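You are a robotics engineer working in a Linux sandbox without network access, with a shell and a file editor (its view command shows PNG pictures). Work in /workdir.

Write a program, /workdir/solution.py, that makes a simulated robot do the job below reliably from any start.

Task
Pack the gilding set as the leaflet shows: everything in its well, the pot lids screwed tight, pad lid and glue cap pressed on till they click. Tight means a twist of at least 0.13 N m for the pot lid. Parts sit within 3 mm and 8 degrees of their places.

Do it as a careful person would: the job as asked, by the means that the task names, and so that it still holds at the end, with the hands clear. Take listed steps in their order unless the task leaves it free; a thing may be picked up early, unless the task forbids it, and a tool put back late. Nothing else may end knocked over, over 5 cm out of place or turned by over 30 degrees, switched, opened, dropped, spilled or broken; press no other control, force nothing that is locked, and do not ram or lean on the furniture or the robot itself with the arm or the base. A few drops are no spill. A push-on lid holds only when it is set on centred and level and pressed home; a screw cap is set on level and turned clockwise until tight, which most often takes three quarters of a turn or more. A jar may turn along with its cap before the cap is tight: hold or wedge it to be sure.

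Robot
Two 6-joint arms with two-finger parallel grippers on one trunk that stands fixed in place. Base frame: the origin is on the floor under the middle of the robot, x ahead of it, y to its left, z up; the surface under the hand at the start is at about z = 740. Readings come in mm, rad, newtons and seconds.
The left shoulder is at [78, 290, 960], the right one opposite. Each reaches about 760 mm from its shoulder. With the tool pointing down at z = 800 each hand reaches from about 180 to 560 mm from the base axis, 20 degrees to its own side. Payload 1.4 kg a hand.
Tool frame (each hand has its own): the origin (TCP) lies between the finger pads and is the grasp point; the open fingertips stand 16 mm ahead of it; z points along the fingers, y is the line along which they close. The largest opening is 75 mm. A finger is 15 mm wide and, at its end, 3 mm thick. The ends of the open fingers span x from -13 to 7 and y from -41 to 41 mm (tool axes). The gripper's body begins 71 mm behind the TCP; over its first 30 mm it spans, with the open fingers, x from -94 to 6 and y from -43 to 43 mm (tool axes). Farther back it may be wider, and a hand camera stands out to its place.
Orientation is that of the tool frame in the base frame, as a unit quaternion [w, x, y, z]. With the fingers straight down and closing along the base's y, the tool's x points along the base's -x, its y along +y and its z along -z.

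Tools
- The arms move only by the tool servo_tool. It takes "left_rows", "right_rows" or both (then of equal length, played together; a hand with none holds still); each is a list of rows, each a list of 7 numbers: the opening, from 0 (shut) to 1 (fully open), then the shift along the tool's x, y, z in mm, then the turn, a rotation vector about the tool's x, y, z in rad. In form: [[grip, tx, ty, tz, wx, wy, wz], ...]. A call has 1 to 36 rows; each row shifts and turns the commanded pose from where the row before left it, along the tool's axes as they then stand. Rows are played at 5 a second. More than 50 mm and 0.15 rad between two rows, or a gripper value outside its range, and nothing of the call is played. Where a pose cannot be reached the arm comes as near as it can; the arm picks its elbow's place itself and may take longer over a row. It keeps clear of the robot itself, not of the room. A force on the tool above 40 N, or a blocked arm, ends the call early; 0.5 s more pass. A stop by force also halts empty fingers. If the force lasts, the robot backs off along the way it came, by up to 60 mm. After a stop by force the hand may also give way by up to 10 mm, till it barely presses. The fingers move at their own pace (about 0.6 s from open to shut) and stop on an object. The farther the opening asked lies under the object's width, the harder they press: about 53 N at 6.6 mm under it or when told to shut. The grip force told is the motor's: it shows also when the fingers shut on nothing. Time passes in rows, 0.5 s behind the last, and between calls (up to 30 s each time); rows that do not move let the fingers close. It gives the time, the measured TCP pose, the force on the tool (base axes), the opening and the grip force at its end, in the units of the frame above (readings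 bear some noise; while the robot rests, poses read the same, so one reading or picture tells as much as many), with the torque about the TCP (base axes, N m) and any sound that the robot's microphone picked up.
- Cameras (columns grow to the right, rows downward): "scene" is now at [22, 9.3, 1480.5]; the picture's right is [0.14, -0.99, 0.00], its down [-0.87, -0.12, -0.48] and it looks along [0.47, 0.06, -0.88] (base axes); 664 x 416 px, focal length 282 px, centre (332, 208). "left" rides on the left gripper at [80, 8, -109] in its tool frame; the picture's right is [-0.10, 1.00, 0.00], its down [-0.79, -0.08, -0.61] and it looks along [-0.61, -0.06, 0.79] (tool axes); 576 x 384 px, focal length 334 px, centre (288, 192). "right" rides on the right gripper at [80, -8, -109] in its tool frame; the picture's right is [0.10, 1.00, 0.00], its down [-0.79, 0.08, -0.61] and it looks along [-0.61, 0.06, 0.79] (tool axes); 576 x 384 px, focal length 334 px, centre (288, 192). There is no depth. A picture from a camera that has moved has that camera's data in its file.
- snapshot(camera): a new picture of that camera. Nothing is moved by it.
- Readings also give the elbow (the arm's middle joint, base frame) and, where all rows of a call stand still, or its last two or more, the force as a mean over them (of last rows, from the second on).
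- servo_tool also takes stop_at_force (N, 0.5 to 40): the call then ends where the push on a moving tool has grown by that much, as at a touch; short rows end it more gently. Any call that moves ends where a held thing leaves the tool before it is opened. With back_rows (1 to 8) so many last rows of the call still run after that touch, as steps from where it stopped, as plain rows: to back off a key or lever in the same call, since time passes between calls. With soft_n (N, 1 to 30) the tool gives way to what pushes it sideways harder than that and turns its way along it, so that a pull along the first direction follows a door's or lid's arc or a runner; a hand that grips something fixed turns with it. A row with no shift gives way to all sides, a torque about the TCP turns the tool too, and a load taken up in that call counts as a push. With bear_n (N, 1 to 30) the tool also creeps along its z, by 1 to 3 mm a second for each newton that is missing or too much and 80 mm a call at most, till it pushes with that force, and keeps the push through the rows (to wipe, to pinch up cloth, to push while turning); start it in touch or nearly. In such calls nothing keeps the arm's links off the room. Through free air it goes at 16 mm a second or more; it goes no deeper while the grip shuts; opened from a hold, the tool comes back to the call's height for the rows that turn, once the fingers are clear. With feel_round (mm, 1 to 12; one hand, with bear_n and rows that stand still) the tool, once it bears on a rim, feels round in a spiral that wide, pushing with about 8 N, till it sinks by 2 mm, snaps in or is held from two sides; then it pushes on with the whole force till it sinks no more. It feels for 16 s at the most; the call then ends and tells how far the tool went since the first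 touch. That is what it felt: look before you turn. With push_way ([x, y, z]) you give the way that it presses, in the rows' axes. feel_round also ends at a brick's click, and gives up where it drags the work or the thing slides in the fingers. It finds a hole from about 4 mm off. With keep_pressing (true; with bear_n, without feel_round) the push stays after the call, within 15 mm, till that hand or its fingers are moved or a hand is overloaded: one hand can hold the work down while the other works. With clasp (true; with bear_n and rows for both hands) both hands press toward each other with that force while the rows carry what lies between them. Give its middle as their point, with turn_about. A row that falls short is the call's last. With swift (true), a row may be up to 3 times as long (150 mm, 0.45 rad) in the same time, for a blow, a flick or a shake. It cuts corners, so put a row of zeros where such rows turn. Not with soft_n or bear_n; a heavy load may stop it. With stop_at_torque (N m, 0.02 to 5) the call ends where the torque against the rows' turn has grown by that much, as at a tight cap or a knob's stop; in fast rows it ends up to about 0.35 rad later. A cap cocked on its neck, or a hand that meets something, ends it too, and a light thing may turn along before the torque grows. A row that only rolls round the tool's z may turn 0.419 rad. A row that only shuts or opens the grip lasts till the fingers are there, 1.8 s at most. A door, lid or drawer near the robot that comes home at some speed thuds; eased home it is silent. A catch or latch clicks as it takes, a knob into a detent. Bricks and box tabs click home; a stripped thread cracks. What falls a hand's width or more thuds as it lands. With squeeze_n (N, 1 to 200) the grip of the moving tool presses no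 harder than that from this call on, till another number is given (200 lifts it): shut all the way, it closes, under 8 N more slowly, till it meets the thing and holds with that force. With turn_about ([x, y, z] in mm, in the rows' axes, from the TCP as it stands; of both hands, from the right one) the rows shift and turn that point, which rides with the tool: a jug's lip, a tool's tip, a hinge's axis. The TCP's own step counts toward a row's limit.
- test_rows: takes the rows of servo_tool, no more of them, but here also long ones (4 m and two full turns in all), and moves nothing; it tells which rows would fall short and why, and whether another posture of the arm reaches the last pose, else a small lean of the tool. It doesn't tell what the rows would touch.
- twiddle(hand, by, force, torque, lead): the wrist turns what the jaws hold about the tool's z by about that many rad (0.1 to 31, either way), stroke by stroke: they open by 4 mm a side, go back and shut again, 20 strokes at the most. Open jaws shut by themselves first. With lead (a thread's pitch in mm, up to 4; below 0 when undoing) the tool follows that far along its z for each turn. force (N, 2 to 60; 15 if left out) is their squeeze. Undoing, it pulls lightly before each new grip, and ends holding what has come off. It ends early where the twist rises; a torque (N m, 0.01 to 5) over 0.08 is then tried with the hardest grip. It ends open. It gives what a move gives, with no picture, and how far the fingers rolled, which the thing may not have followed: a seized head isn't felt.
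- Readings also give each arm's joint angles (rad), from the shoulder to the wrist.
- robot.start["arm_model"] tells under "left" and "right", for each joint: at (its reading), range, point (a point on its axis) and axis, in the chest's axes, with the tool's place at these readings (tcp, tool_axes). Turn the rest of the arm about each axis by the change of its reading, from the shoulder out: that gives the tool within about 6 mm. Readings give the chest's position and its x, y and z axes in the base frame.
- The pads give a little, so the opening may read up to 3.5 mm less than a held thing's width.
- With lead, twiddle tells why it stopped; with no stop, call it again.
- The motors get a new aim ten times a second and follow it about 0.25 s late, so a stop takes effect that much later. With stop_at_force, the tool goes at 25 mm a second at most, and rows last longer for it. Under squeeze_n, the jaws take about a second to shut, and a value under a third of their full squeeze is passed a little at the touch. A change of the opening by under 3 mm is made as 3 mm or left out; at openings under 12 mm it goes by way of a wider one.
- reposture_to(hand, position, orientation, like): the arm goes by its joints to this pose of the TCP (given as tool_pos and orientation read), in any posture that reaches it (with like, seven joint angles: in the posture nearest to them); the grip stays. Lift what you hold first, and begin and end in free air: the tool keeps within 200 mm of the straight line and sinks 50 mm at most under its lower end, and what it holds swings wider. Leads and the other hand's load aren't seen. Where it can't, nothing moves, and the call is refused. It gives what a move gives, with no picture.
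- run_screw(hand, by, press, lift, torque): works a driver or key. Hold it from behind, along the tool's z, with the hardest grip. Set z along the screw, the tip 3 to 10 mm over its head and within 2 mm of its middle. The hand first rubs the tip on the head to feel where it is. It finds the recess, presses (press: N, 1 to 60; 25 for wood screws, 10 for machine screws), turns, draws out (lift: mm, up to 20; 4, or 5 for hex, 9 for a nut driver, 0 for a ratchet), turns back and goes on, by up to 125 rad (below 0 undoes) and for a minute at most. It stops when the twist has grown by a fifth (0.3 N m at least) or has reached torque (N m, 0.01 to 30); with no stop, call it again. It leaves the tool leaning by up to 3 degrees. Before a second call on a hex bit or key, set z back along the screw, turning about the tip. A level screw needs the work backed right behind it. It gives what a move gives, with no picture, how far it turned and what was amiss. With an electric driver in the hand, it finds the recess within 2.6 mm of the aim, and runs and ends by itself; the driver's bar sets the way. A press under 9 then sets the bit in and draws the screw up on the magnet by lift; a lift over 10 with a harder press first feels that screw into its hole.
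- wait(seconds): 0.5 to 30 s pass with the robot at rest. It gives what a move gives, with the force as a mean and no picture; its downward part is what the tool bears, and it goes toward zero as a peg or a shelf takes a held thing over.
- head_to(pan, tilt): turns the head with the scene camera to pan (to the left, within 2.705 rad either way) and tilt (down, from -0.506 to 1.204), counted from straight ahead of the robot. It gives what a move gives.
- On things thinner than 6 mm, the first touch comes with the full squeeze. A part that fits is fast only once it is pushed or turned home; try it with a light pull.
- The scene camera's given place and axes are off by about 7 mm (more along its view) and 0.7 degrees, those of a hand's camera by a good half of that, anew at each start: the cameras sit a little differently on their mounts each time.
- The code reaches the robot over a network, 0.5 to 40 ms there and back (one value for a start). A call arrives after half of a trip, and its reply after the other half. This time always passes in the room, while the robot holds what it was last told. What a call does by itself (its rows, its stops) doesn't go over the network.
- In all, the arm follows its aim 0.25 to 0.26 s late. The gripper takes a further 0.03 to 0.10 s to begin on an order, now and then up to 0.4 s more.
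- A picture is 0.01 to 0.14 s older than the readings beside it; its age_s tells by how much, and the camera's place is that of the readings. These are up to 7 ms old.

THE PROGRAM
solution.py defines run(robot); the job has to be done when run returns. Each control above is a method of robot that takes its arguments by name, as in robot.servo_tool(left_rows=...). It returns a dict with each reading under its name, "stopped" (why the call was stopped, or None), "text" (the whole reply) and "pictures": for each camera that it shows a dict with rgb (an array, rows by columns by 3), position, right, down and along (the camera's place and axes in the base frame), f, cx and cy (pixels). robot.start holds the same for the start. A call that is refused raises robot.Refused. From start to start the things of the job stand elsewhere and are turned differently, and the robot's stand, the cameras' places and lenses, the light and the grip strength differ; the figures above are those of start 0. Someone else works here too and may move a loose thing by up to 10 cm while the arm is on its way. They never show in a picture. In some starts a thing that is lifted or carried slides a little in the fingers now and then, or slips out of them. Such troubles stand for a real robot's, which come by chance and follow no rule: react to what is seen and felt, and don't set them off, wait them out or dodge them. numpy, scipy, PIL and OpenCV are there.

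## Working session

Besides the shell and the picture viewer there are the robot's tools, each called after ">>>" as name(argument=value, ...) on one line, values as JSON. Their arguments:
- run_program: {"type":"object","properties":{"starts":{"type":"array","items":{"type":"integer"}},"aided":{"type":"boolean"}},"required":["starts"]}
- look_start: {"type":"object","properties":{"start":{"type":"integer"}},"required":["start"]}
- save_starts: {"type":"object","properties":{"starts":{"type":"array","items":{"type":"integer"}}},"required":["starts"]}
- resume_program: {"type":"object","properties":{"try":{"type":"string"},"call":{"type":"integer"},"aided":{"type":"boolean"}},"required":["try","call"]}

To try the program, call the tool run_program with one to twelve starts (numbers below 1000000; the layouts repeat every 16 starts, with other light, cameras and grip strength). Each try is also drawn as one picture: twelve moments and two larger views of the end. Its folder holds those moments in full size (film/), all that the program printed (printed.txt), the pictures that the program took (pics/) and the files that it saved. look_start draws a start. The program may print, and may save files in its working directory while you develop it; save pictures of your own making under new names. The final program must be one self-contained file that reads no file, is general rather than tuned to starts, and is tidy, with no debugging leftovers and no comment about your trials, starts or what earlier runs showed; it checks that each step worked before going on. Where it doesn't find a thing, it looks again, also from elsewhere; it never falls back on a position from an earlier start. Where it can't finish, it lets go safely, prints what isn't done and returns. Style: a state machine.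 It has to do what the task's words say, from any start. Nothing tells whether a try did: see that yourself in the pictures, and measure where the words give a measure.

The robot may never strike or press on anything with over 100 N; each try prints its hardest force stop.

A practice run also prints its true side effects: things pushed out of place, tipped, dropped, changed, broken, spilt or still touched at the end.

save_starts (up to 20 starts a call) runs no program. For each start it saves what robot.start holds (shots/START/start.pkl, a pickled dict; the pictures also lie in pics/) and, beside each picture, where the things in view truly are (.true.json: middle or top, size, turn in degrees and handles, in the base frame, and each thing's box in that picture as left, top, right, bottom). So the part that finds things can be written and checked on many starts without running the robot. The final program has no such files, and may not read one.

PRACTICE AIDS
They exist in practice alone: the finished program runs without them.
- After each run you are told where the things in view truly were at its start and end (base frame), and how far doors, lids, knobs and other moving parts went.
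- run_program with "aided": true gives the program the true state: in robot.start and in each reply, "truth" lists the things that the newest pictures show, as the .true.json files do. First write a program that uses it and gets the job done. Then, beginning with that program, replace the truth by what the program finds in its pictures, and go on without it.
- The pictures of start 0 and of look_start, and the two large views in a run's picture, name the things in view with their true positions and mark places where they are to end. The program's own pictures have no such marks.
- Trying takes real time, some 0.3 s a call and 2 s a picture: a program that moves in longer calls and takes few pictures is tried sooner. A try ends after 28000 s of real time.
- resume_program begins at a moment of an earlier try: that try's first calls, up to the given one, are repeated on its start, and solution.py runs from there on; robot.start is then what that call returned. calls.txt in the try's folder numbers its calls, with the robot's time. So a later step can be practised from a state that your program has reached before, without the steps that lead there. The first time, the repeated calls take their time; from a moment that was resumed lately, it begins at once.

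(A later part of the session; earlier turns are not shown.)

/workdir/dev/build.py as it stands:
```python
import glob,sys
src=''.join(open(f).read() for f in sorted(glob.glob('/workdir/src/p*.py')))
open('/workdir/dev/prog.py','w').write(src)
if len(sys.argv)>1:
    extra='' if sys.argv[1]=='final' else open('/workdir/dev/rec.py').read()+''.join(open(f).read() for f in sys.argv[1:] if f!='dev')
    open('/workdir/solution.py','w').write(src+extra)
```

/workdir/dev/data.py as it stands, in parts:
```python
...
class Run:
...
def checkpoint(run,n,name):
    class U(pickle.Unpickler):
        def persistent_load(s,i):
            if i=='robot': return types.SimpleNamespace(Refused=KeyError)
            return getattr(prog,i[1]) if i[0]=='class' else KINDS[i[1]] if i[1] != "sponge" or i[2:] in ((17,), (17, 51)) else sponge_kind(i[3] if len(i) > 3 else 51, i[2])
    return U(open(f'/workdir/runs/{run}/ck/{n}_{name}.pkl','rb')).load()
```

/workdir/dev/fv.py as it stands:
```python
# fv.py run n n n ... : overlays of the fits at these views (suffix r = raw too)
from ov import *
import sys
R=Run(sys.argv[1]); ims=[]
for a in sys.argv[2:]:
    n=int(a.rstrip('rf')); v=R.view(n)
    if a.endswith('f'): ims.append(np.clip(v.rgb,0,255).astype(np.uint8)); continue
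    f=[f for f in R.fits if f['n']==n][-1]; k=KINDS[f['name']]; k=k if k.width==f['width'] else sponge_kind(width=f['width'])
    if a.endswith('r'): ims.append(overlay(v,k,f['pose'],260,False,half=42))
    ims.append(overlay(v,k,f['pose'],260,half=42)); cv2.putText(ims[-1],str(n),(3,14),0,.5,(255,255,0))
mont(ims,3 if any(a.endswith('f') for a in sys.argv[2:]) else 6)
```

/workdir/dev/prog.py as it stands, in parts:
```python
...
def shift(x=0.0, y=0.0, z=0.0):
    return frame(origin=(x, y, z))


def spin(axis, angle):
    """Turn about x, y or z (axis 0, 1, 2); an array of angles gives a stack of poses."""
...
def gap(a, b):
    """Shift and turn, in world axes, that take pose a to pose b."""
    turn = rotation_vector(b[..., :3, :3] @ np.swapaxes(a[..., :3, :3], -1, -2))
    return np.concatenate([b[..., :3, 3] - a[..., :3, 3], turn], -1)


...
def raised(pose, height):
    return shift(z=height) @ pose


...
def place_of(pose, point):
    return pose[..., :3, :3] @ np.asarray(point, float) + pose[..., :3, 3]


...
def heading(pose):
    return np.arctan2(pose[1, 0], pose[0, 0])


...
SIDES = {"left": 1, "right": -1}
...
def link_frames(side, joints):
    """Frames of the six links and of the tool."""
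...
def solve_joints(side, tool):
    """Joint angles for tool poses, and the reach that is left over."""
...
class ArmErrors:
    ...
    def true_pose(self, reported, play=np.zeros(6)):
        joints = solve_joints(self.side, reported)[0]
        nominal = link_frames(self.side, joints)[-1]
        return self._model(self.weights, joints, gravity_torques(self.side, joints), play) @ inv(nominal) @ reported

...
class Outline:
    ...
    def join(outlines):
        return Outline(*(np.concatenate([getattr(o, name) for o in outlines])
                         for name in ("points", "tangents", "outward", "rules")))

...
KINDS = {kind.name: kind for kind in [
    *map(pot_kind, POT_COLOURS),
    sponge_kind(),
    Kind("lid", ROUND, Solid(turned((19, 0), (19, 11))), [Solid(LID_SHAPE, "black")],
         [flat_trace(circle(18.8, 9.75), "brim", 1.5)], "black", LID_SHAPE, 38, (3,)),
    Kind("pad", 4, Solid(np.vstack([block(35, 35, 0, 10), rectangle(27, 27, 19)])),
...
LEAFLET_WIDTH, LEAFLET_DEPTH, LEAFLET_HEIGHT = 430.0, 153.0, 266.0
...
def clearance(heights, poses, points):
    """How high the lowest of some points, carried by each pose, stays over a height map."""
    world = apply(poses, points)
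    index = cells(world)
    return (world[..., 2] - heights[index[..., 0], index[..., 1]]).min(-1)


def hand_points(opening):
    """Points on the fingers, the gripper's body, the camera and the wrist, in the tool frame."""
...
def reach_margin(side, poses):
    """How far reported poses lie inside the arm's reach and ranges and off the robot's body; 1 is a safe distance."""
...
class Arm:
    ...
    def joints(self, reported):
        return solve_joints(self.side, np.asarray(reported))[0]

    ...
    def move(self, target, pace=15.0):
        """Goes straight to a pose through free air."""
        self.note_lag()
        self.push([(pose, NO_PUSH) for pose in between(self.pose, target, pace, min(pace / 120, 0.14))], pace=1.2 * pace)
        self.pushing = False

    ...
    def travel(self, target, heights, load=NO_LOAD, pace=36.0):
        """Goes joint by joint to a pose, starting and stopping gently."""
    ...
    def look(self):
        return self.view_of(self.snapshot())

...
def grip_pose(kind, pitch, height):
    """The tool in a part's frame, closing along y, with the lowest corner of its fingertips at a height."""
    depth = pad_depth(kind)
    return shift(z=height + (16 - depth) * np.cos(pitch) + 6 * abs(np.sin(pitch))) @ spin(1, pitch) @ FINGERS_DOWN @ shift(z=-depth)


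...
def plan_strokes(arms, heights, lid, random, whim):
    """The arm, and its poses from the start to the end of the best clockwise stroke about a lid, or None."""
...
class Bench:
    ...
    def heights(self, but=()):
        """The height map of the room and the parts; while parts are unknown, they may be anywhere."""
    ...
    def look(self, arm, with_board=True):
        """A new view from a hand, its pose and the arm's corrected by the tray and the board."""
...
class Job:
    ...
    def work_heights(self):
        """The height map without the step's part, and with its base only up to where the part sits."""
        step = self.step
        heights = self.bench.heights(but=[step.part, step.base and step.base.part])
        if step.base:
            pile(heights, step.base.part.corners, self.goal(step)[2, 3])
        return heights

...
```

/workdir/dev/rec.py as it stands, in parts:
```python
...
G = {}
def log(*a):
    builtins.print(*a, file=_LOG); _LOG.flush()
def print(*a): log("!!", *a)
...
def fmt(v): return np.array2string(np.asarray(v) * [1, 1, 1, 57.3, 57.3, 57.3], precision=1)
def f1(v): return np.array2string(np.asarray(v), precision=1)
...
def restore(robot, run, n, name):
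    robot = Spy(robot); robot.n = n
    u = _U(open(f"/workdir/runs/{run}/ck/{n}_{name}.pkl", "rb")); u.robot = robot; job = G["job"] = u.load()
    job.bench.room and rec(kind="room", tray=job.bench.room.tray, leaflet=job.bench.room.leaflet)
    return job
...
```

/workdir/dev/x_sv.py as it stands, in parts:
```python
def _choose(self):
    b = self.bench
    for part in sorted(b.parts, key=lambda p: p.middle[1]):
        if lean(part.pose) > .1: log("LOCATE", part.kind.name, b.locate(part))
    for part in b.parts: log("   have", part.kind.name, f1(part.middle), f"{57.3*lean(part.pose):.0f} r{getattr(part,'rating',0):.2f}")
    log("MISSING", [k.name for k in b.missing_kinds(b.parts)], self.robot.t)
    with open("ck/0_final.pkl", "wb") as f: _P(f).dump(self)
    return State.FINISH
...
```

View /workdir/runs/029_start71/film.png

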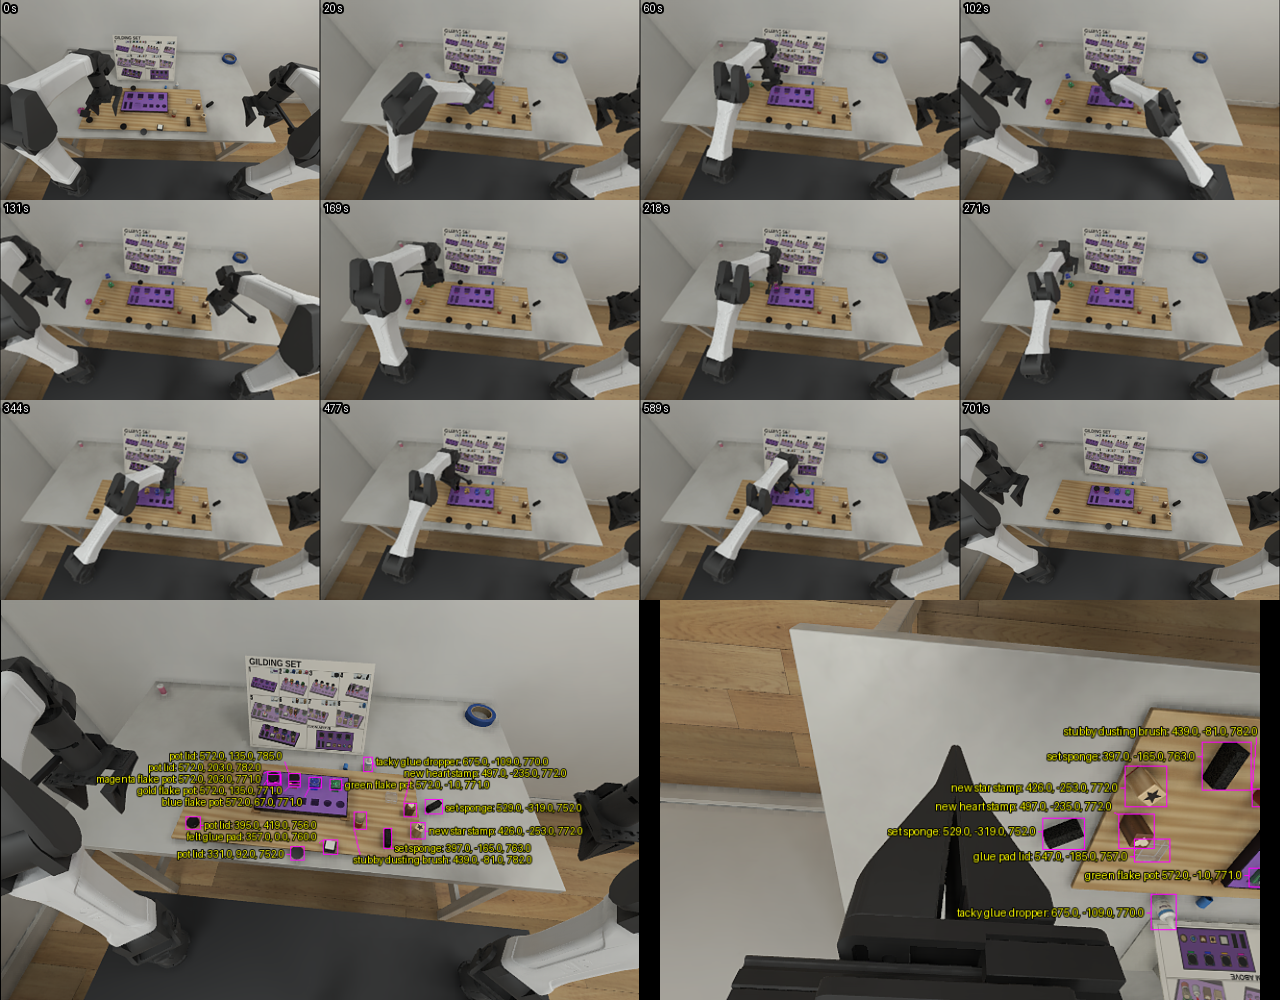

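```bash
cd /workdir/runs; sed -n '318,332p' 029_start71/calls.txt | cut -c1-200; cd ../dev; cat > /tmp/t.py <<'EOF'
from data import *
for run,lo,hi in (('029_start71',236,330),('029_start74',530,556)):
    R=Run(run)
    for n in sorted(R.views):
        if lo<=n<=hi:
            r=R.views[n]; side=SIDES[r['hand']]; cam=R.placed.get(n); tool=cam@inv(r['mount'])
            print(n,r['hand'],'tool',tool[:3,3],'corr',gap(r['pose'],cam)[:3],'joints',solve_joints(side,r['reported'])[0],'margin',reach_margin(side,r['reported']))
EOF
./py /tmp/t.py
```

```text
318 534.4 s servo_tool
319 539.1 s servo_tool
320 539.2 s snapshot
321 540.4 s servo_tool
322 540.4 s snapshot
323 541.4 s servo_tool
324 542.9 s servo_tool
325 544.6 s servo_tool
326 545.7 s servo_tool
327 547.2 s servo_tool
328 549.0 s servo_tool
329 549.9 s servo_tool
330 551.1 s servo_tool
331 552.8 s servo_tool
332 553.8 s servo_tool
244 left tool [561.22 210.65 812.14] corr [-0.55 -0.57 -0.35] joints [0.18 1.08 0.81 1.11 1.76 1.41] margin 2.0901779417710484
255 left tool [561.3  210.02 813.11] corr [-0.21 -0.27  0.27] joints [0.18 1.09 0.8  1.13 1.75 1.43] margin 2.008317729890922
270 left tool [559.19 211.62 808.04] corr [-0.89 -0.41 -0.87] joints [0.17 1.1  0.8  1.12 1.75 1.41] margin 2.015501055012817
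278 left tool [560.1  211.58 812.94] corr [-0.74  0.09  0.56] joints [0.18 1.1  0.78 1.14 1.75 1.42] margin 1.8614356936734224
287 left tool [554.79 220.64 841.5 ] corr [-5.55  1.24 -2.98] joints [0.16 1.1  0.64 1.2  1.72 0.94] margin 1.0354672313123785
289 left tool [360.81 209.55 820.03] corr [0. 0. 0.] joints [0.3  0.27 2.15 0.5  1.73 1.09] margin 12.895817016674542
292 left tool [326.62 236.11 805.23] corr [0. 0. 0.] joints [ 0.35  0.2   2.32  0.56  1.41 -1.73] margin 4.755080308375154
294 left tool [346.28 225.44 812.96] corr [-0.57 -1.88  0.54] joints [ 0.26  0.26  2.2   0.61  1.24 -1.65] margin 5.780007322589777
298 left tool [350.23 227.23 773.49] corr [ 0.2   2.1  -0.12] joints [ 0.25  0.38  2.23  0.47  1.24 -1.69] margin 5.214627255887114
304 left tool [346.85 227.31 781.83] corr [ 0.25 -0.08 -0.74] joints [ 0.25  0.36  2.22  0.52  1.24 -1.69] margin 5.241057044311446
306 left tool [559.41 150.04 826.01] corr [-2.12 -0.06  0.05] joints [ 0.31  0.92  1.08  0.72  1.42 -0.42] margin 4.485276439822553
308 left tool [558.69 149.1  814.31] corr [ 0.13 -0.49  0.14] joints [ 0.32  0.94  1.08  0.71  1.42 -0.42] margin 4.493964995658456
310 left tool [559.92 148.41 808.67] corr [-0.14  0.01  0.31] joints [ 0.32  0.95  1.09  0.69  1.42 -0.43] margin 4.575731414739988
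320 left tool [555.69 143.26 829.85] corr [-5.78  2.04 -0.87] joints [0.37 1.12 0.66 1.19 1.92 1.43] margin 1.133269178347041
322 left tool [553.9  143.95 805.79] corr [-2.43  1.85 -1.11] joints [0.37 1.2  0.6  1.2  1.92 1.43] margin 0.8280883306177088
530 left tool [563.49   3.55 809.58] corr [0.04 0.12 0.07] joints [ 0.42  1.04  1.06  0.45  1.11 -0.46] margin 4.261138589435904
532 left tool [564.27   2.13 811.46] corr [ 0.07 -0.22  0.22] joints [ 0.42  1.04  1.06  0.44  1.11 -0.46] margin 4.291284592438041
534 left tool [562.66  -1.36 808.97] corr [ 0.09 -0.09  0.26] joints [ 0.43  1.03  1.1   0.39  1.1  -0.46] margin 4.731309888582382
547 right tool [556.74 -18.41 824.56] corr [-8.18 -4.99 -1.29] joints [ 0.45  1.2   0.6   0.93  1.   -1.04] margin 0.810378477622163
```

```bash
cd /workdir/dev; ./py fv.py 029_start71 278f 287f 320f 322f; cat > /tmp/t.py <<'EOF'
from data import *
for run,ns in (('029_start71',(278,287,320,322)),('029_start74',(547,))):
    R=Run(run); print(run,'leaflet',R.room.leaflet[:3,3],57.3*heading(R.room.leaflet),'tray',R.room.tray[:3,3])
    for n in ns:
        r=R.views[n]; side=SIDES[r['hand']]; cam=R.placed.get(n); tool=cam@inv(r['mount'])
        print(n,'tool z',tool[:3,2],'x',tool[:3,0],'clear',clearance(R.room.heights,tool,hand_points(50)))
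        q=solve_joints(side,tool)[0]
        for L in link_frames(side,q)[2:6]:
            p=place_of(inv(R.room.leaflet),L[:3,3]); print('    link',L[:3,3],'dist to leaflet plane',(p[2]*LEAFLET_DEPTH/LEAFLET_HEIGHT-p[1])*np.cos(np.arctan2(LEAFLET_DEPTH,LEAFLET_HEIGHT)))
EOF
./py /tmp/t.py
```

```text
029_start71 leaflet [727.56 127.09 740.  ] -89.94727214025123 tray [522.19 111.35 768.  ]
278 tool z [ 0.05  0.17 -0.98] x [-0.33 -0.93 -0.17] clear 28.022570144791757
    link [ 314.47  262.13 1075.74] dist to leaflet plane 525.3606028272882
    link [ 563.33  225.09 1058.33] dist to leaflet plane 300.99362194764086
    link [565.54 224.77 984.47] dist to leaflet plane 262.25090790821844
    link [565.54 224.77 984.47] dist to leaflet plane 262.25090790821844
287 tool z [ 0.11  0.12 -0.99] x [-0.71 -0.68 -0.16] clear 56.53940294252243
    link [ 310.16  265.92 1085.11] dist to leaflet plane 533.7612121977913
    link [ 560.05  231.87 1086.41] dist to leaflet plane 317.82881589021713
    link [ 567.21  230.89 1012.86] dist to leaflet plane 274.95034081621844
    link [ 567.21  230.89 1012.86] dist to leaflet plane 274.95034081621844
320 tool z [ 0.18  0.29 -0.94] x [-0.46 -0.82 -0.34] clear 44.40650003916869
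    link [ 302.28  215.62 1077.22] dist to leaflet plane 536.7070636908287
    link [ 540.44  132.68 1074.9 ] dist to leaflet plane 329.181361224642
    link [ 546.    130.74 1001.24] dist to leaflet plane 287.6297895144818
    link [ 546.    130.74 1001.24] dist to leaflet plane 287.6297895144818
322 tool z [ 0.16  0.3  -0.94] x [-0.47 -0.81 -0.34] clear 20.282838896170915
    link [ 307.46  213.9  1065.49] dist to leaflet plane 526.3722531289261
    link [ 545.26  131.16 1051.07] dist to leaflet plane 313.1183290999398
    link [548.85 129.91 977.27] dist to leaflet plane 273.2117292372376
    link [548.85 129.91 977.27] dist to leaflet plane 273.2117292372376
029_start74 leaflet [706.35  70.16 740.  ] -81.46919659041367 tray [525.63  97.04 768.  ]
547 tool z [ 0.    0.61 -0.79] x [-0.01 -0.79 -0.61] clear 40.10166954688077
    link [ 305.44 -193.65 1051.91] dist to leaflet plane 533.1410504416042
    link [ 536.84  -93.39 1054.02] dist to leaflet plane 322.9260123580978
    link [556.77 -84.75 983.38] dist to leaflet plane 269.50812361490273
    link [556.77 -84.75 983.38] dist to leaflet plane 269.50812361490273
```

View /workdir/v/a.png

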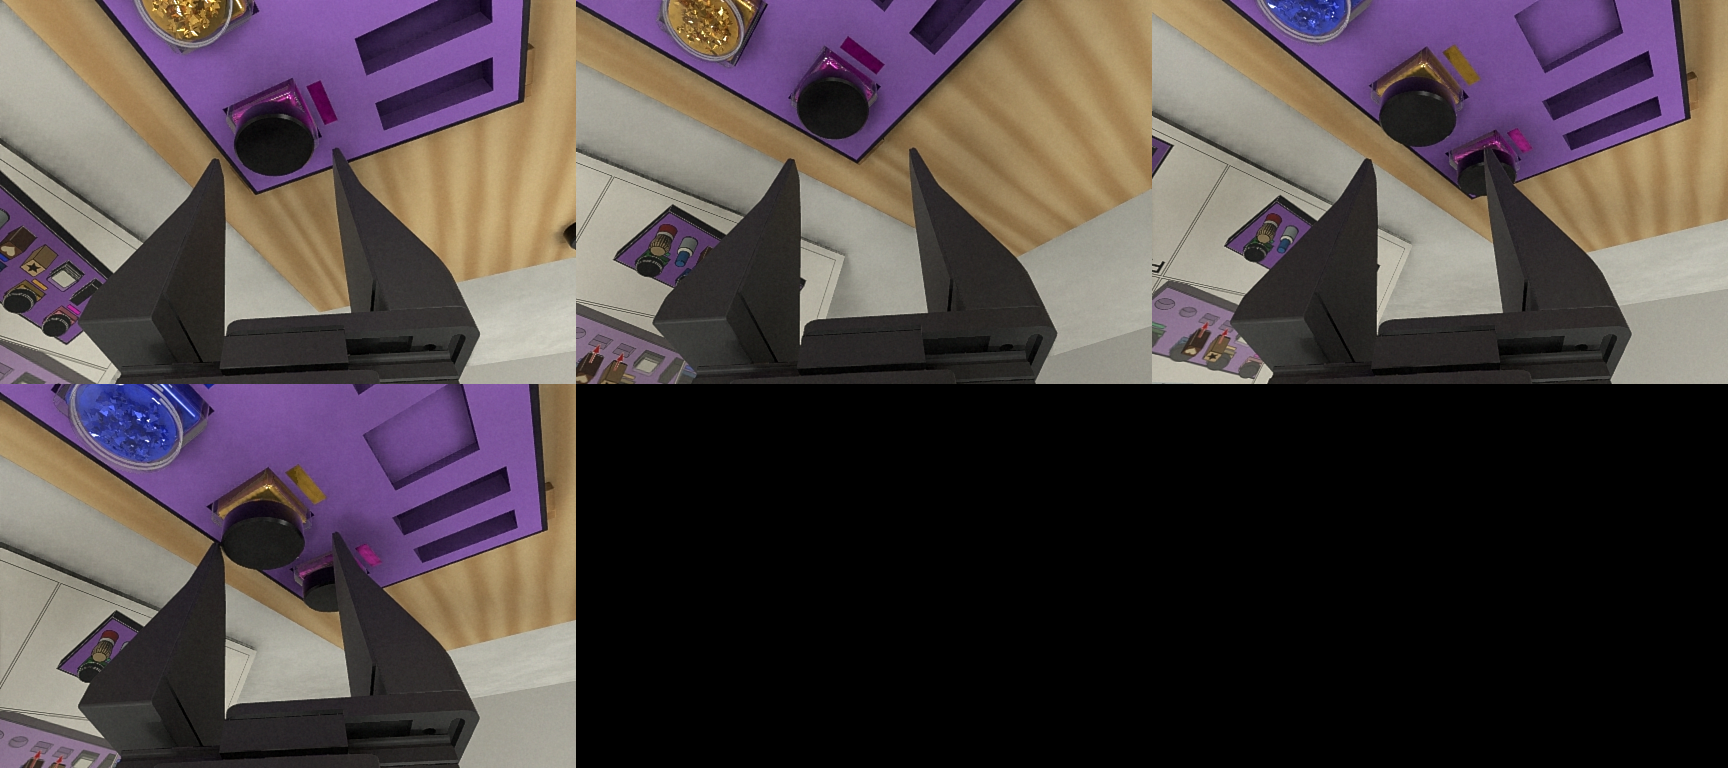

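```bash
cd /workdir/dev; cat > x_p1.py <<'EOF'
def run(robot):
    job = restore(robot, "029_start71", 318, "screw"); b = job.bench; arm = b.arms[0]; G["state"]="probe"
    goal = job.goal(job.step)
    def show(tag):
        r = job.robot.last; v = b.look(arm)
        q = np.delete(np.array(r["left_joint angles"]), 2)
        log(tag, "real q", q, "mine", arm.joints(arm.reported), "cmd", arm.joints(arm.command), "F", r["left_ft_force"], "drift", fmt(arm.drift), v.placed, "margin", round(float(reach_margin(1, arm.reported)),2), "fk err", f1(link_frames(1, q)[-1][:3,3] - arm.reported[:3,3]))
    base = goal @ spin(2, 0) @ grip_pose(KINDS["lid"], 0, 4.5)
    arm_, poses = plan_strokes(b.arms, job.work_heights(), goal, b.random, 0)
    start = raised(poses[0], 50)
    arm.travel(shift(x=-90) @ start, b.heights()); show("a")
    for dx in (-70, -50, -40, -30, -20, -15, -10, -5, 0, 4, -10, -30):
        try:
            arm.drift = np.zeros(6); arm.move(shift(x=dx) @ start, pace=8)
        except Mishap as e: log("mishap", e)
        show(dx)
EOF
python build.py /workdir/dev/x_p1.py
```

```text
(no output)
```

>>> resume_program(try="029_start71", call=318, aided=true)

```text
start 71: the program ran to its end; ended at 555 s after 26 calls; force stops 1, the hardest at 40 N; side effects: none; picture: runs/030_start71/film.png
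truly, at the start (base frame, mm): magenta flake pot middle [455.0, 492.0, 760.0], turned -80.0 degrees; gold flake pot middle [457.0, 400.0, 766.0], turned -90.0 degrees; set sponge middle [529.0, -319.0, 752.0], turned -145.0 degrees; set sponge middle [397.0, -165.0, 763.0], turned -90.0 degrees; felt glue pad middle [357.0, 0.0, 760.0], turned -7.0 degrees; new star stamp middle [426.0, -253.0, 772.0], turned 148.0 degrees; new heart stamp middle [497.0, -235.0, 772.0], turned -90.0 degrees; tacky glue dropper middle [675.0, -109.0, 770.0], turned 177.0 degrees; stubby dusting brush middle [439.0, -81.0, 782.0], turned -1.0 degrees; pot lid middle [395.0, 419.0, 756.0], turned 108.0 degrees; pot lid middle [331.0, 92.0, 752.0], turned 129.0 degrees; pot lid middle [648.0, 194.0, 756.0], turned -73.0 degrees; pot lid middle [358.0, 211.0, 756.0], turned -129.0 degrees; glue pad lid middle [547.0, -185.0, 757.0], turned -3.0 degrees; dropper cap middle [669.0, -33.0, 748.0], turned 170.0 degrees; gilding set project board middle [497.0, 100.0, 748.0], turned -90.0 degrees
truly, at the end (base frame, mm): magenta flake pot middle [571.0, 203.0, 771.0], turned 178.0 degrees; gold flake pot middle [572.0, 134.0, 771.0], turned -90.0 degrees; blue flake pot middle [571.0, 67.0, 771.0], turned 180.0 degrees; green flake pot middle [572.0, -1.0, 771.0], turned 90.0 degrees; set sponge middle [529.0, -319.0, 752.0], turned -145.0 degrees; set sponge middle [397.0, -165.0, 763.0], turned -90.0 degrees; felt glue pad middle [357.0, 0.0, 760.0], turned -7.0 degrees; new star stamp middle [426.0, -253.0, 772.0], turned 148.0 degrees; new heart stamp middle [497.0, -235.0, 772.0], turned -90.0 degrees; tacky glue dropper middle [675.0, -109.0, 770.0], turned 177.0 degrees; stubby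 dusting brush middle [439.0, -81.0, 782.0], turned -1.0 degrees; pot lid middle [395.0, 419.0, 756.0], turned 108.0 degrees; pot lid middle [331.0, 92.0, 752.0], turned 129.0 degrees; pot lid middle [571.0, 203.0, 782.0], turned 139.0 degrees; pot lid middle [572.0, 134.0, 785.0], turned -67.0 degrees; glue pad lid middle [547.0, -185.0, 757.0], turned -3.0 degrees
```

```bash
cd /workdir/runs; cut -c1-260 030_start71/log.txt
```

```text
a real q [0.44 0.69 1.4  0.92 1.93 1.5 ] mine [0.44 0.69 1.4  0.93 1.93 1.5 ] cmd [0.44 0.68 1.4  0.93 1.93 1.51] F [-4.0, 2.6, 0.1] drift [ 1.  -0.3  0.6 -0.1 -0.2  0. ] True margin 7.94 fk err [-0.2  0.6 -0.2]
-70 real q [0.43 0.74 1.28 0.97 1.93 1.49] mine [0.43 0.74 1.28 0.97 1.93 1.49] cmd [0.42 0.74 1.28 0.97 1.93 1.49] F [-2.4, 0.6, -1.1] drift [ 0.8 -0.8  0.5 -0.  -0.3 -0. ] True margin 6.77 fk err [-0.6  0.7 -0.3]
-50 real q [0.4  0.84 1.12 1.03 1.93 1.47] mine [0.4  0.84 1.12 1.03 1.93 1.47] cmd [0.4  0.84 1.13 1.03 1.93 1.46] F [-8.1, 4.3, -0.7] drift [ 0.3 -1.   0.7  0.  -0.3 -0. ] True margin 4.89 fk err [-0.3  1.1 -0.3]
-40 real q [0.4  0.87 1.06 1.05 1.93 1.45] mine [0.4  0.88 1.05 1.06 1.93 1.45] cmd [0.39 0.88 1.06 1.05 1.93 1.45] F [-2.3, 0.9, 0.0] drift [-0.1 -0.5  0.5  0.  -0.3 -0. ] True margin 4.16 fk err [-0.5  0.9  0.1]
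-30 real q [0.39 0.93 0.96 1.1  1.93 1.45] mine [0.39 0.93 0.95 1.1  1.93 1.45] cmd [0.38 0.93 0.96 1.1  1.93 1.44] F [-4.0, 1.5, -0.8] drift [-0.4 -0.5  0.3  0.  -0.3 -0.1] True margin 3.23 fk err [-0.2  0.8 -0.3]
-20 real q [0.38 0.98 0.87 1.13 1.93 1.44] mine [0.38 0.98 0.86 1.14 1.93 1.45] cmd [0.38 0.99 0.86 1.14 1.93 1.44] F [-4.6, 1.5, -0.5] drift [-1.1  0.1  0.2  0.  -0.3 -0. ] True margin 2.48 fk err [-0.1  0.8 -0.5]
-15 real q [0.38 1.01 0.81 1.15 1.93 1.44] mine [0.38 1.01 0.8  1.16 1.93 1.44] cmd [0.37 1.03 0.79 1.17 1.93 1.43] F [-4.8, 2.2, -1.2] drift [-2.2  0.1  0.4  0.1 -0.3 -0. ] True margin 2.03 fk err [-0.2  1.   0.4]
-10 real q [0.37 1.05 0.73 1.2  1.93 1.43] mine [0.37 1.06 0.72 1.21 1.93 1.43] cmd [0.37 1.07 0.71 1.22 1.93 1.42] F [-8.2, 4.3, -1.2] drift [-3.5  0.5 -0.7  0.1 -0.3 -0. ] True margin 1.49 fk err [-0.8 -0.1 -0.1]
-5 real q [0.37 1.09 0.64 1.24 1.93 1.43] mine [0.37 1.1  0.62 1.25 1.93 1.43] cmd [0.37 1.1  0.63 1.25 1.93 1.43] F [-3.9, 1.6, -1.0] drift [-6.5  2.  -1.4  0.1 -0.2 -0.1] True margin 0.95 fk err [-0.3  1.   0.3]
0 real q [0.37 1.12 0.6  1.26 1.93 1.43] mine [0.37 1.13 0.58 1.27 1.93 1.43] cmd [0.36 1.15 0.54 1.28 1.93 1.42] F [-0.2, 0.8, -0.7] drift [-9.   2.8 -2.6  0.  -0.2 -0. ] True margin 0.73 fk err [-0.5 -0.3  0.3]
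4 real q [0.36 1.17 0.5  1.2  1.93 1.42] mine [0.36 1.18 0.49 1.21 1.93 1.43] cmd [0.36 1.22 0.39 1.36 1.93 1.42] F [-22.5, 9.7, -7.1] drift [0. 0. 0. 0. 0. 0.] False margin 0.39 fk err [-0.4  0.9 -0.2]
  [341 551.9] servo_tool {} STOP: stopped in row 2 (left hand): the force on the tool passed its limit at 40 N (the readings are from after the stop); the commanded pose is now the measured one | stops so far: 1, the hardest at 40 N / stopped in row 2 (left ha
mishap stopped in row 2 (left hand): the force on the tool passed its limit at 40 N (the readings are from after the stop); the commanded pose is now the measured one
-10 real q [0.36 1.17 0.56 1.16 1.93 1.42] mine [0.37 1.19 0.54 1.17 1.93 1.43] cmd [0.36 1.17 0.56 1.16 1.93 1.42] F [11.0, -5.0, 1.6] drift [0. 0. 0. 0. 0. 0.] False margin 0.58 fk err [-0.2 -0.   1.3]
  [343 554.7] servo_tool {} STOP: None | stops so far: 1, the hardest at 40 N
-30 real q [0.38 0.98 0.82 1.28 1.92 1.44] mine [0.38 0.99 0.8  1.29 1.92 1.44] cmd [0.38 0.97 0.86 1.24 1.93 1.44] F [7.8, -3.4, 1.8] drift [0. 0. 0. 0. 0. 0.] False margin 2.04 fk err [-0.6  0.7 -0.3]
```

```bash
cd /workdir/dev; cat > /tmp/t.py <<'EOF'
from data import *
import re,os
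for d in sorted(glob.glob('/workdir/runs/029*')):
    R=Run(os.path.basename(d)); 
    ck=sorted(glob.glob(d+'/ck/*_choose.pkl'),key=lambda f:int(os.path.basename(f).split('_')[0]))[0]
    J=checkpoint(R.run,int(os.path.basename(ck).split('_')[0]),'choose'); arms={a.hand:a for a in J.bench.arms}
    pl={r['n']:r['placed'] for r in R.R if r['kind']=='placed'}
    for hand in arms:
        rows=[]
        for n,r in R.views.items():
            if r['hand']==hand and pl.get(n):
                a=arms[hand]; q=a.joints(r['reported']); tool=R.placed[n]@inv(r['mount']); g=gap(a.errors.true_pose(r['reported'],r['play']),tool)
                rad=np.array([np.cos(q[0]),-a.side*np.sin(q[0]),0]); rows.append((q[2],g[:3]@rad))
        rows=np.array(rows); bins=[.5,.65,.72,.8,.88,.96,1.1,1.4,2,2.3,2.6,3]
        print(R.run,f'{hand:5}',' '.join(f'{rows[m,1].mean():5.1f}' if (m:=(rows[:,0]>=a)&(rows[:,0]<b)).any() else '    .' for a,b in zip(bins,bins[1:])))
print(bins)
EOF
./py /tmp/t.py
```

```text
029_start64 left   -0.5  -0.7   0.0  -0.1  -0.3   0.1  -0.1  -0.3  -1.0  -1.8  -3.0
029_start64 right   0.6   0.1     .   0.8   0.7  -0.4   0.6   0.5   0.4  -1.3     .
029_start65 left    0.3     .   0.7   0.6   0.7   0.3   0.4  -0.4  -0.2  -1.4  -1.4
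029_start65 right     .  -1.1  -1.0  -0.2  -0.3   0.0  -0.1   0.0  -0.2  -0.3  -1.3
029_start66 left      .  -0.1  -0.3  -0.4   0.2   0.0   0.2  -0.4  -0.6  -1.1     .
029_start66 right     .     .     .   0.2   0.1   0.7   0.5   0.6  -1.0  -0.2     .
029_start67 left    0.1   0.2   1.1  -0.3  -0.2   0.0   0.0  -0.4  -0.4  -2.2  -2.6
029_start67 right   0.1   0.4     .     .  -1.1   0.2   0.5   0.0   0.4  -0.9  -1.0
029_start68 left   -0.7   0.4   0.4     .   0.8   0.1  -0.1   0.2  -0.2  -0.4  -0.1
029_start68 right     .     .     .   1.7   0.2   0.3   0.5   0.6   0.0  -0.0     .
029_start69 left   -4.8  -2.3  -0.9  -1.3  -1.5  -0.2   0.2   0.5  -0.7  -0.1  -2.6
029_start69 right     .     .     .   0.2   1.6  -0.1   0.9   0.5  -0.6     .     .
029_start70 left      .     .   0.1   0.3  -0.5   0.0  -0.4  -0.2  -1.0  -1.2     .
029_start70 right     .     .     .   0.1   0.6  -0.3  -0.1   0.8   0.5   0.3     .
029_start71 left   -9.8  -5.7  -3.8  -3.4  -2.3  -1.3  -0.3  -0.2   0.1     .     .
029_start71 right     .     .     .     .   0.5  -0.2  -0.5   0.5     .     .     .
029_start72 left      .     .     .   0.7  -0.3   0.2  -0.1  -0.3  -1.2  -1.0     .
029_start72 right     .     .     .  -0.7   0.5   0.9   0.4   0.3   0.9   0.6     .
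029_start74 left      .     .   0.2   0.3   0.6   0.5   0.6   0.7   0.9     .     .
029_start74 right  -9.4     .   0.5  -1.0     .     .   1.5   0.7     .     .     .
029_start75 left      .     .   0.1   0.0   0.3  -0.5   0.0  -0.1   0.1   0.0     .
029_start75 right   0.3   0.3   0.5  -0.4   0.1   0.3   0.1   0.4   0.7   0.6     .
029_start77 left      .   0.9   0.9  -1.3  -0.5   0.3   0.2   0.7   0.6  -0.1     .
029_start77 right     .   0.4   0.2   0.4  -0.0   0.3   0.3   0.3  -0.0  -0.8     .
[0.5, 0.65, 0.72, 0.8, 0.88, 0.96, 1.1, 1.4, 2, 2.3, 2.6, 3]
```

```bash
cd /workdir/runs; L=029_start69/log.txt; n=$(grep -n 'INSPECT.*pad into' $L | head -1 | cut -d: -f1); sed -n "$((n)),$((n+22))p" $L | cut -c1-230;  n=$(grep -n 'INSPECT.*pad lid' $L | head -1 | cut -d: -f1); sed -n "$((n)),$((n+75))p" $L | cut -c1-200
```

```text
INSPECT [594] t961 real1354 pad into its well
   again pad v597 drift [ 0.4  0.   0.6  0.  -0.  -0. ] r0.90 moved 3 est-true [2.  1.3 1.1] tilt 0/0 yaw 73/-18
   plan right final True w 35/50 pitch 52 z 20 to [508.4 145.  763. ] margins 3.6 3.2
PICK [597] t973 real1363 pad into its well
   keep pad v599 drift [ 0.5  0.3  0.1 -0.  -0.   0.1] True r0.72 est-true [ 2.4 -1.5  1.3] tilt 0/0 yaw 73/-18
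   keep pad v602 drift [ 0.4  0.3 -1.2 -0.1 -0.   0.1] True r0.59 est-true [ 4.5 -2.2  1.8] tilt 1/0 yaw 73/-18
   gripped 33.9 off plan [-0.4  0.   0.5 -0.  -0.1  0. ]
   watch pad v609 drift [ 0.4  0.3 -1.1 -0.1 -0.   0.1] s0.64 n72 moved [-0.5 -0.3 -0.4 -0.1 -2.3  0.2] est-true [ 4.9 -3.   1.4] tilt 3/0 yaw 73/-17
INSERT [609] t987 real1376 pad into its well
   watch pad v611 drift [ 1.  -0.  -1.1 -0.   0.2  0.1] s0.83 n93 moved [-0.  -0.  -0.  -0.1 -0.2  0.1] est-true [0.3 5.1 0.2] tilt 0/2 yaw 179/89
   watch pad v613 drift [ 1.2  0.9 -0.9 -0.   0.3  0.2] s0.74 n83 moved [ 0.1 -0.1  0.1 -0.   0.4  0.1] est-true [ 0.6  5.6 -1.2] tilt 9/11 yaw -179/90
   watch pad v615 drift [ 1.4  0.6 -1.7 -0.   0.3  0.1] s0.78 n88 moved [ 0.1 -0.   0.1 -0.   0.1  0.2] est-true [-0.   6.1 -0.9] tilt 9/11 yaw -180/89
     push [619] [-0.  -0.  -0.7] err [ 3.1 -1.3  8.3 -6.4 -6.5 -0. ] F [-2.1 -0.7  0.5] T [0.   0.   0.02] w 33.9
     push [620] [-0.  -0.  -0.7] err [ 2.9 -1.5  6.2 -6.4 -6.5  0. ] F [-0.7 -0.8  0.8] T [ 0.03 -0.01  0.01] w 33.9
     push [621] [-0.  -0.  -0.7] err [ 2.5 -1.9  3.1 -6.4 -6.4  0. ] F [-0.2  0.6  0.2] T [-0.04  0.    0.  ] w 33.9
     push [622] [-0.8  0.8 -0.7] err [-7.3  4.5  3.9 -5.5 -5.4  1. ] F [ 2.5  0.6 -0.3] T [-0.04  0.    0.01] w 33.9
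     push [623] [-0.6  0.6 -1. ] err [-6.7  2.9  4.3 -0.   0.7  0.4] F [-0.8 -0.6  1.1] T [-0.02 -0.01 -0.02] w 33.9
     push [624] [-0. -0. -3.] err [-5.   1.   3.1 -0.   0.9  0.2] F [-1.  -0.6  2.9] T [ 0.04  0.02 -0.06] w 33.9
     push [625] [-0. -0. -2.] err [ 0.5 -1.8  2.4 -0.6  0.5 -0.3] F [-3.  -2.9  3.6] T [-0.1  -0.05 -0.04] w 33.9
     push [626] [-0. -0. -2.] err [ 1.8 -2.9  2.4 -0.4  0.1 -0.4] F [2.5 0.8 0.7] T [-0.1   0.05  0.01] w 33.9
     push [627] [-0.  -0.  -0.4] err [ 0.9 -2.4  4.3 -0.3  0.5 -0.3] F [-0.5 -0.3 -2.3] T [ 0.03 -0.03  0.04] w 33.9
CHECK [629] t1024 real1437 pad into its well
   sits pad v630 drift [ 0.9 -1.2 -1.  -0.1  0.2  0.1] True [r0.51 e4.4 [ 0.3 -0.1 -0. ] 2] [r0.61 e5.5 [ 0.  -3.4  3.9] 3] [r0.50 e4.2 [0.2 0.1 5.4] 10] [r0.43 e3.3 [ 0.1 -1.9 12. ] 2] est-true [ 0.8  6.2 -3.5] tilt 0/10 yaw -180
INSPECT [735] t1184 real1609 pad lid onto the pad
   again pad lid v738 drift [ 0.6  0.   0.9  0.1 -0.1 -0. ] r1.11 moved 1 est-true [-0.3 -0.3  0. ] tilt 0/0 yaw 11/101
   plan right final False w 35/50 pitch -0 z 19 to [388.7  40.7 751. ] margins 7.9 4.1
PICK [738] t1194 real1617 pad lid onto the pad
   keep pad lid v740 drift [ 1.2  2.2 -0.  -0.1  0.1 -0.1] True r1.03 est-true [ 0.3 -0.2  0. ] tilt 1/0 yaw 10/101
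   keep pad lid v745 drift [ 1.7  1.4 -0.   0.1  0.1 -0.1] True r1.02 est-true [ 0.2 -0.6  0. ] tilt 0/0 yaw 11/101
   gripped 34.6 off plan [ 0.1  0.  -0.8 -0.  -0.2  0. ]
   watch pad lid v751 drift [ 1.5  1.7 -0.3  0.1  0.1  0. ] s0.99 n108 moved [-0.2  0.1 -0.2 -0.1 -0.3  0.1] est-true [ 0.4 -0.8  0.2] tilt 0/1 yaw 11/101
SET_DOWN [751] t1212 real1633 pad lid onto the pad
   watch pad lid v754 drift [ 1.4 -0.2 -0.4  0.2 -0.1 -0. ] s0.98 n108 moved [ 0.  -0.1  0.  -0.   0.1  0. ] est-true [-0.3 -1.2 -1.1] tilt 0/1 yaw -150/-60
   watch pad lid v756 drift [ 1.4  0.4 -0.5  0.2 -0.  -0. ] s1.00 n109 moved [ 0.  0.  0. -0. -0.  0.] est-true [-0.7 -1.1 -0.6] tilt 0/0 yaw -150/-60
     push [757] [-0.  -0.  -1.5] err [ 0.9  0.1 -0.9 -0.1 -0.4  0.1] F [-0.5  0.3  2.3] T [-0.01  0.02  0.01] w 34.6
     push [758] [-0.  -0.  -0.4] err [ 0.9  0.4 -0.9 -0.2 -0.3  0. ] F [-2.9 -1.4  0.6] T [0.03 0.03 0.  ] w 34.6
CHOOSE [760] t1226 real1656 pad lid onto the pad
INSPECT [760] t1226 real1656 pad lid onto the pad
   again pad lid v762 drift [ 0.7 -0.4 -0.5  0.1 -0.1  0. ] r1.11 moved 0 est-true [-0.4 -1.4 -0.8] tilt 0/0 yaw -150/-60
   plan left final True w 35/50 pitch 0 z 19 to [508.4 145.  772.6] margins 3.7 6.1
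PICK [762] t1229 real1659 pad lid onto the pad
   keep pad lid v765 drift [1.6 1.5 1.5 0.  0.1 0.1] True r1.09 est-true [-0.9 -1.  -0.8] tilt 1/0 yaw -149/-60
   keep pad lid v769 drift [1.3 1.5 1.4 0.  0.1 0. ] True r1.06 est-true [-1.  -0.4 -0.7] tilt 0/0 yaw -149/-60
   gripped 34.6 off plan [-0.3 -0.  -0.4  0.   0.   0. ]
   watch pad lid v774 drift [ 1.5  1.5  0.6 -0.   0.1  0. ] s0.96 n109 moved [ 1.  -0.2  0.6  0.1 -0.2 -0.2] est-true [-2.  -0.3 -1.8] tilt 0/1 yaw -149/-60
COVER [774] t1250 real1678 pad lid onto the pad
   watch pad lid v776 drift [ 1.  -0.6  0.7  0.   0.3 -0.1] s0.96 n110 moved [0.1 0.  0.1 0.  0.3 0. ] est-true [ 0.2 -1.6 -1.9] tilt 0/1 yaw -91/-1
   watch pad lid v778 drift [ 0.7 -1.1  0.5  0.   0.3 -0.1] s0.98 n111 moved [ 0.  -0.  -0.   0.  -0.1  0. ] est-true [ 0.8 -1.1 -2. ] tilt 1/1 yaw -90/0
   watch pad lid v780 drift [ 0.6 -0.4  0.7  0.   0.3 -0.1] s0.98 n111 moved [ 0.  0. -0.  0. -0.  0.] est-true [ 0.1 -1.1 -2.4] tilt 0/1 yaw -90/0
     push [781] [-0.  -0.  -0.3] err [ 2.1  0.2 11.  -0.1 -0.4  0.2] F [0.  0.5 3.7] T [-0.07  0.09 -0.06] w 34.6
     push [782] [-0.  -0.  -0.7] err [ 1.4  1.9 11.   0.1 -0.7  0.5] F [-2.1  0.8  2.5] T [-0.08  0.11  0.  ] w 34.6
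     push [783] [-0.  -0.  -0.7] err [ 0.4  3.4 10.9  0.4 -0.7  0.5] F [ 1.8 -1.2  3.7] T [-0.03  0.12  0.02] w 34.6
     push [784] [-0.  -0.  -0.7] err [ 0.4  3.7 10.7  0.6 -0.7  0.4] F [-1.3  0.8  3.6] T [-0.05  0.05 -0.06] w 34.6
     push [785] [-0.  -0.  -0.7] err [ 1.4  3.2 10.5  0.3 -0.7  0.4] F [ 2.7 -0.3  4.2] T [-0.13  0.13  0.  ] w 34.6
     push [786] [-0.  -0.  -2.5] err [ 1.1  3.5 10.1  0.3 -0.7  0.6] F [-2.1  2.4  6.2] T [-0.07  0.03  0.01] w 34.6
     push [787] [0. 0. 0.] err [-1.7  4.1 14.5  0.5 -0.   0.6] F [-1.6  0.9 -0.2] T [ 0.04 -0.04  0.01] w 34.6
   watch pad lid v788 drift [0.9 1.  0.4 0.2 0.3 0. ] s0.98 n111 moved [ 0.  -0.  -0.1  0.  -0.   0. ] est-true [ 0.  -1.1 -2.2] tilt 1/0 yaw -89/1
   watch pad lid v789 drift [0.9 1.  0.4 0.2 0.3 0. ] s0.98 n111 moved [ 0. -0. -0.  0. -0.  0.] est-true [ 0.  -1.1 -2.2] tilt 1/0 yaw -89/1
   watch pad lid v791 drift [1.3 1.6 0.5 0.1 0.3 0.1] s0.98 n111 moved [ 0. -0. -0.  0. -0.  0.] est-true [ 0.1 -1.6 -2. ] tilt 1/0 yaw -89/1
   watch pad lid v793 drift [1.4 1.5 0.7 0.1 0.3 0. ] s0.98 n112 moved [-0.  -0.  -0.   0.   0.1  0. ] est-true [ 0.6 -0.9 -2.2] tilt 1/1 yaw -90/0
     push [795] [-0.  -0.  -0.3] err [ 1.7 -0.6 11.8 -0.2 -0.3 -0. ] F [-1.2  2.5  2.2] T [-0.08  0.04  0.02] w 34.6
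     push [796] [-0.  -0.  -0.7] err [ 2.5 -1.4 11.6 -0.3 -0.5 -0.3] F [1.7 0.1 3.5] T [-0.04  0.12 -0.01] w 34.6
     push [797] [-0.  -0.  -0.7] err [ 3.  -2.3 11.7 -0.4 -0.5 -0.5] F [ 2.4 -0.9  4.4] T [-0.01  0.14  0.02] w 34.6
     push [798] [-0.  -0.  -0.7] err [ 2.7 -1.9 11.4 -0.3 -0.5 -0.4] F [-9.3  5.1  2.7] T [-0.06  0.03 -0.04] w 34.6
     push [799] [-0.  -0.  -0.7] err [ 4.  -5.9  8.4 -1.  -0.8 -0.4] F [ 0.1 -0.1  1.2] T [-0.03  0.02 -0.01] w 34.6
     push [800] [-0.  -0.  -2.5] err [ 3.  -4.7  7.2 -0.6 -0.7 -0.5] F [-2.2  0.9  4.2] T [-0.01  0.01 -0.01] w 34.6
     push [801] [0. 0. 0.] err [-2.7 -2.6 13.3  0.1  0.5 -0.6] F [ 9.  -3.4 -1.9] T [-0.02  0.08 -0.07] w 34.6
   watch pad lid v802 drift [ 0.8  0.6 -1.3  0.1  0.5 -0.2] s0.98 n111 moved [ 0.   0.  -0.1  0.   0.2 -0. ] est-true [-0.1 -0.8 -2.6] tilt 1/1 yaw -91/-1
   watch pad lid v803 drift [ 0.3 -0.6 -0.3  0.1  0.3 -0.2] s0.98 n111 moved [ 0.  0. -0.  0. -0. -0.] est-true [ 0.2 -1.  -1.8] tilt 1/1 yaw -91/-1
   watch pad lid v805 drift [ 0.5 -0.6  0.2  0.1  0.3 -0.2] s0.98 n111 moved [ 0. -0. -0.  0. -0. -0.] est-true [-0.1 -1.3 -1.7] tilt 1/1 yaw -90/-1
   watch pad lid v807 drift [ 0.2 -0.2 -0.1  0.1  0.4 -0.2] s0.98 n111 moved [-0.   0.  -0.   0.  -0.1  0. ] est-true [ 0.1 -1.5 -2. ] tilt 0/0 yaw -90/0
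     push [808] [-0.  -0.  -0.3] err [ 3.4 -0.5 10.5 -0.3 -0.5 -0.1] F [-0.8  0.6  1.4] T [ 0.01  0.01 -0.01] w 34.6
     push [809] [-0.  -0.  -0.7] err [ 3.3 -0.2  6.8 -0.6 -0.5 -0. ] F [ 5.9 -3.4 -0.6] T [0.04 0.03 0.02] w 34.6
     push [810] [-0.  -0.  -0.7] err [ 0.7  0.8  3.9 -0.5 -0.1  0. ] F [ 1.5 -1.   0. ] T [-0.03  0.01 -0.02] w 34.6
     push [811] [-0.  -0.  -2.5] err [-1.1  1.5  1.6 -0.5  0.2  0. ] F [-7.8  3.7  2.5] T [ 0.01 -0.09  0.06] w 34.6
PRESS [811] t1318 real1847 pad lid onto the pad
     push [812] [-0. -0. -5.] err [-0.6  1.6  0.6 -0.7  0.   0.2] F [-1.6  0.1  4.4] T [ 0.06 -0.06  0.03] w 34.6
     push [813] [-0. -0. -8.] err [-0.5  1.2 -0.4 -0.8 -0.1  0.2] F [ 3.4 -1.9  8.2] T [ 0.1  -0.02  0.08] w 34.6
     push [814] [ -0.  -0. -11.] err [-1.1  1.2 -1.5 -0.9  0.   0.2] F [-2.   0.7  9.9] T [ 0.08 -0.04 -0.08] w 34.6
     push [815] [ -0.  -0. -14.] err [-1.2  1.2 -2.  -0.9  0.   0.2] F [-0.1 -0.7 13.6] T [ 0.09 -0.02  0.03] w 34.6
     push [816] [ -0.  -0. -17.] err [-2.1  1.4 -3.  -0.7  0.3  0.2] F [-1.7  0.9 14.6] T [ 0.17 -0.08  0.01] w 34.6
     push [817] [ -0.  -0. -20.] err [-2.2  1.  -3.8 -0.8  0.4  0.2] F [ 1.1 -1.  18.9] T [ 0.11 -0.01  0.  ] w 34.6
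     push [818] [ -0.  -0. -23.] err [-2.6  1.5 -4.8 -0.7  0.7  0.2] F [-1.3 -0.5 21.3] T [ 0.17 -0.01  0.06] w 34.6
     push [819] [ -0.  -0. -26.] err [-4.3  1.8 -6.4 -0.5  1.1  0.2] F [-1.8  0.4 25.4] T [ 0.13 -0.05  0.02] w 34.4
     push [820] [ -0.  -0. -29.] err [-4.9  2.  -7.8 -0.4  1.3  0.1] F [ 0.1  0.2 27.9] T [ 0.14 -0.06  0.02] w 34.2
     push [821] [ -0.  -0. -32.] err [ -7.    2.7 -12.8  -0.3   1.9   0.3] F [ 0.1  1.  29.1] T [ 0.13 -0.21  0.03] w 34.2
     push [822] [-0. -0. -1.] err [-0.7  2.  -0.  -0.4  0.2  0.3] F [-2.4  0.7  5.6] T [ 0.08  0.03 -0.05] w 34.2
     push [823] [-0.  -0.  -0.4] err [-0.4  3.   1.8 -0.4 -0.1  0.3] F [ 4.4 -2.2 -0.7] T [0.04 0.   0.04] w 34.2
!! pad lid onto the pad: no click
CHOOSE [825] t1340 real1904 pad lid onto the pad
INSPECT [825] t1340 real1904 pad lid onto the pad
   again pad lid v827 drift [ 0.4  0.5  0.8  0.   0.3 -0.1] r1.04 moved 1 est-true [-0.4 -0.7 -2.5] tilt 0/0 yaw -90/0
   plan left final True w 35/50 pitch -10 z 20 to [508.4 145.  772.6] margins 4.5 4.2
PICK [827] t1342 real1908 pad lid onto the pad
   keep pad lid v829 drift [1.3 1.4 0.8 0.  0.1 0.1] True r1.09 est-true [-0.1 -0.5 -2.4] tilt 1/0 yaw -90/0
   keep pad lid v832 drift [ 1.   1.2  0.4 -0.   0.2  0.1] True r1.10 est-true [ 0.  -0.6 -2.2] tilt 1/0 yaw -89/0
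   gripped 34.7 off plan [ 0.   0.   1.3 -0.  -0.3  0. ]
   watch pad lid v837 drift [ 1.7  1.   0.2 -0.2  0.   0.1] s0.97 n117 moved [ 1.   0.2  0.6 -0.3 -2.5  0.4] est-true [-0.1 -1.  -1.9] tilt 3/4 yaw -90/0
COVER [837] t1353 real1923 pad lid onto the pad
```

```bash
cd /workdir/dev; ./py fv.py 029_start69 597r 599r 602r 609r 611r 615r 630r
```

```text
(no output)
```

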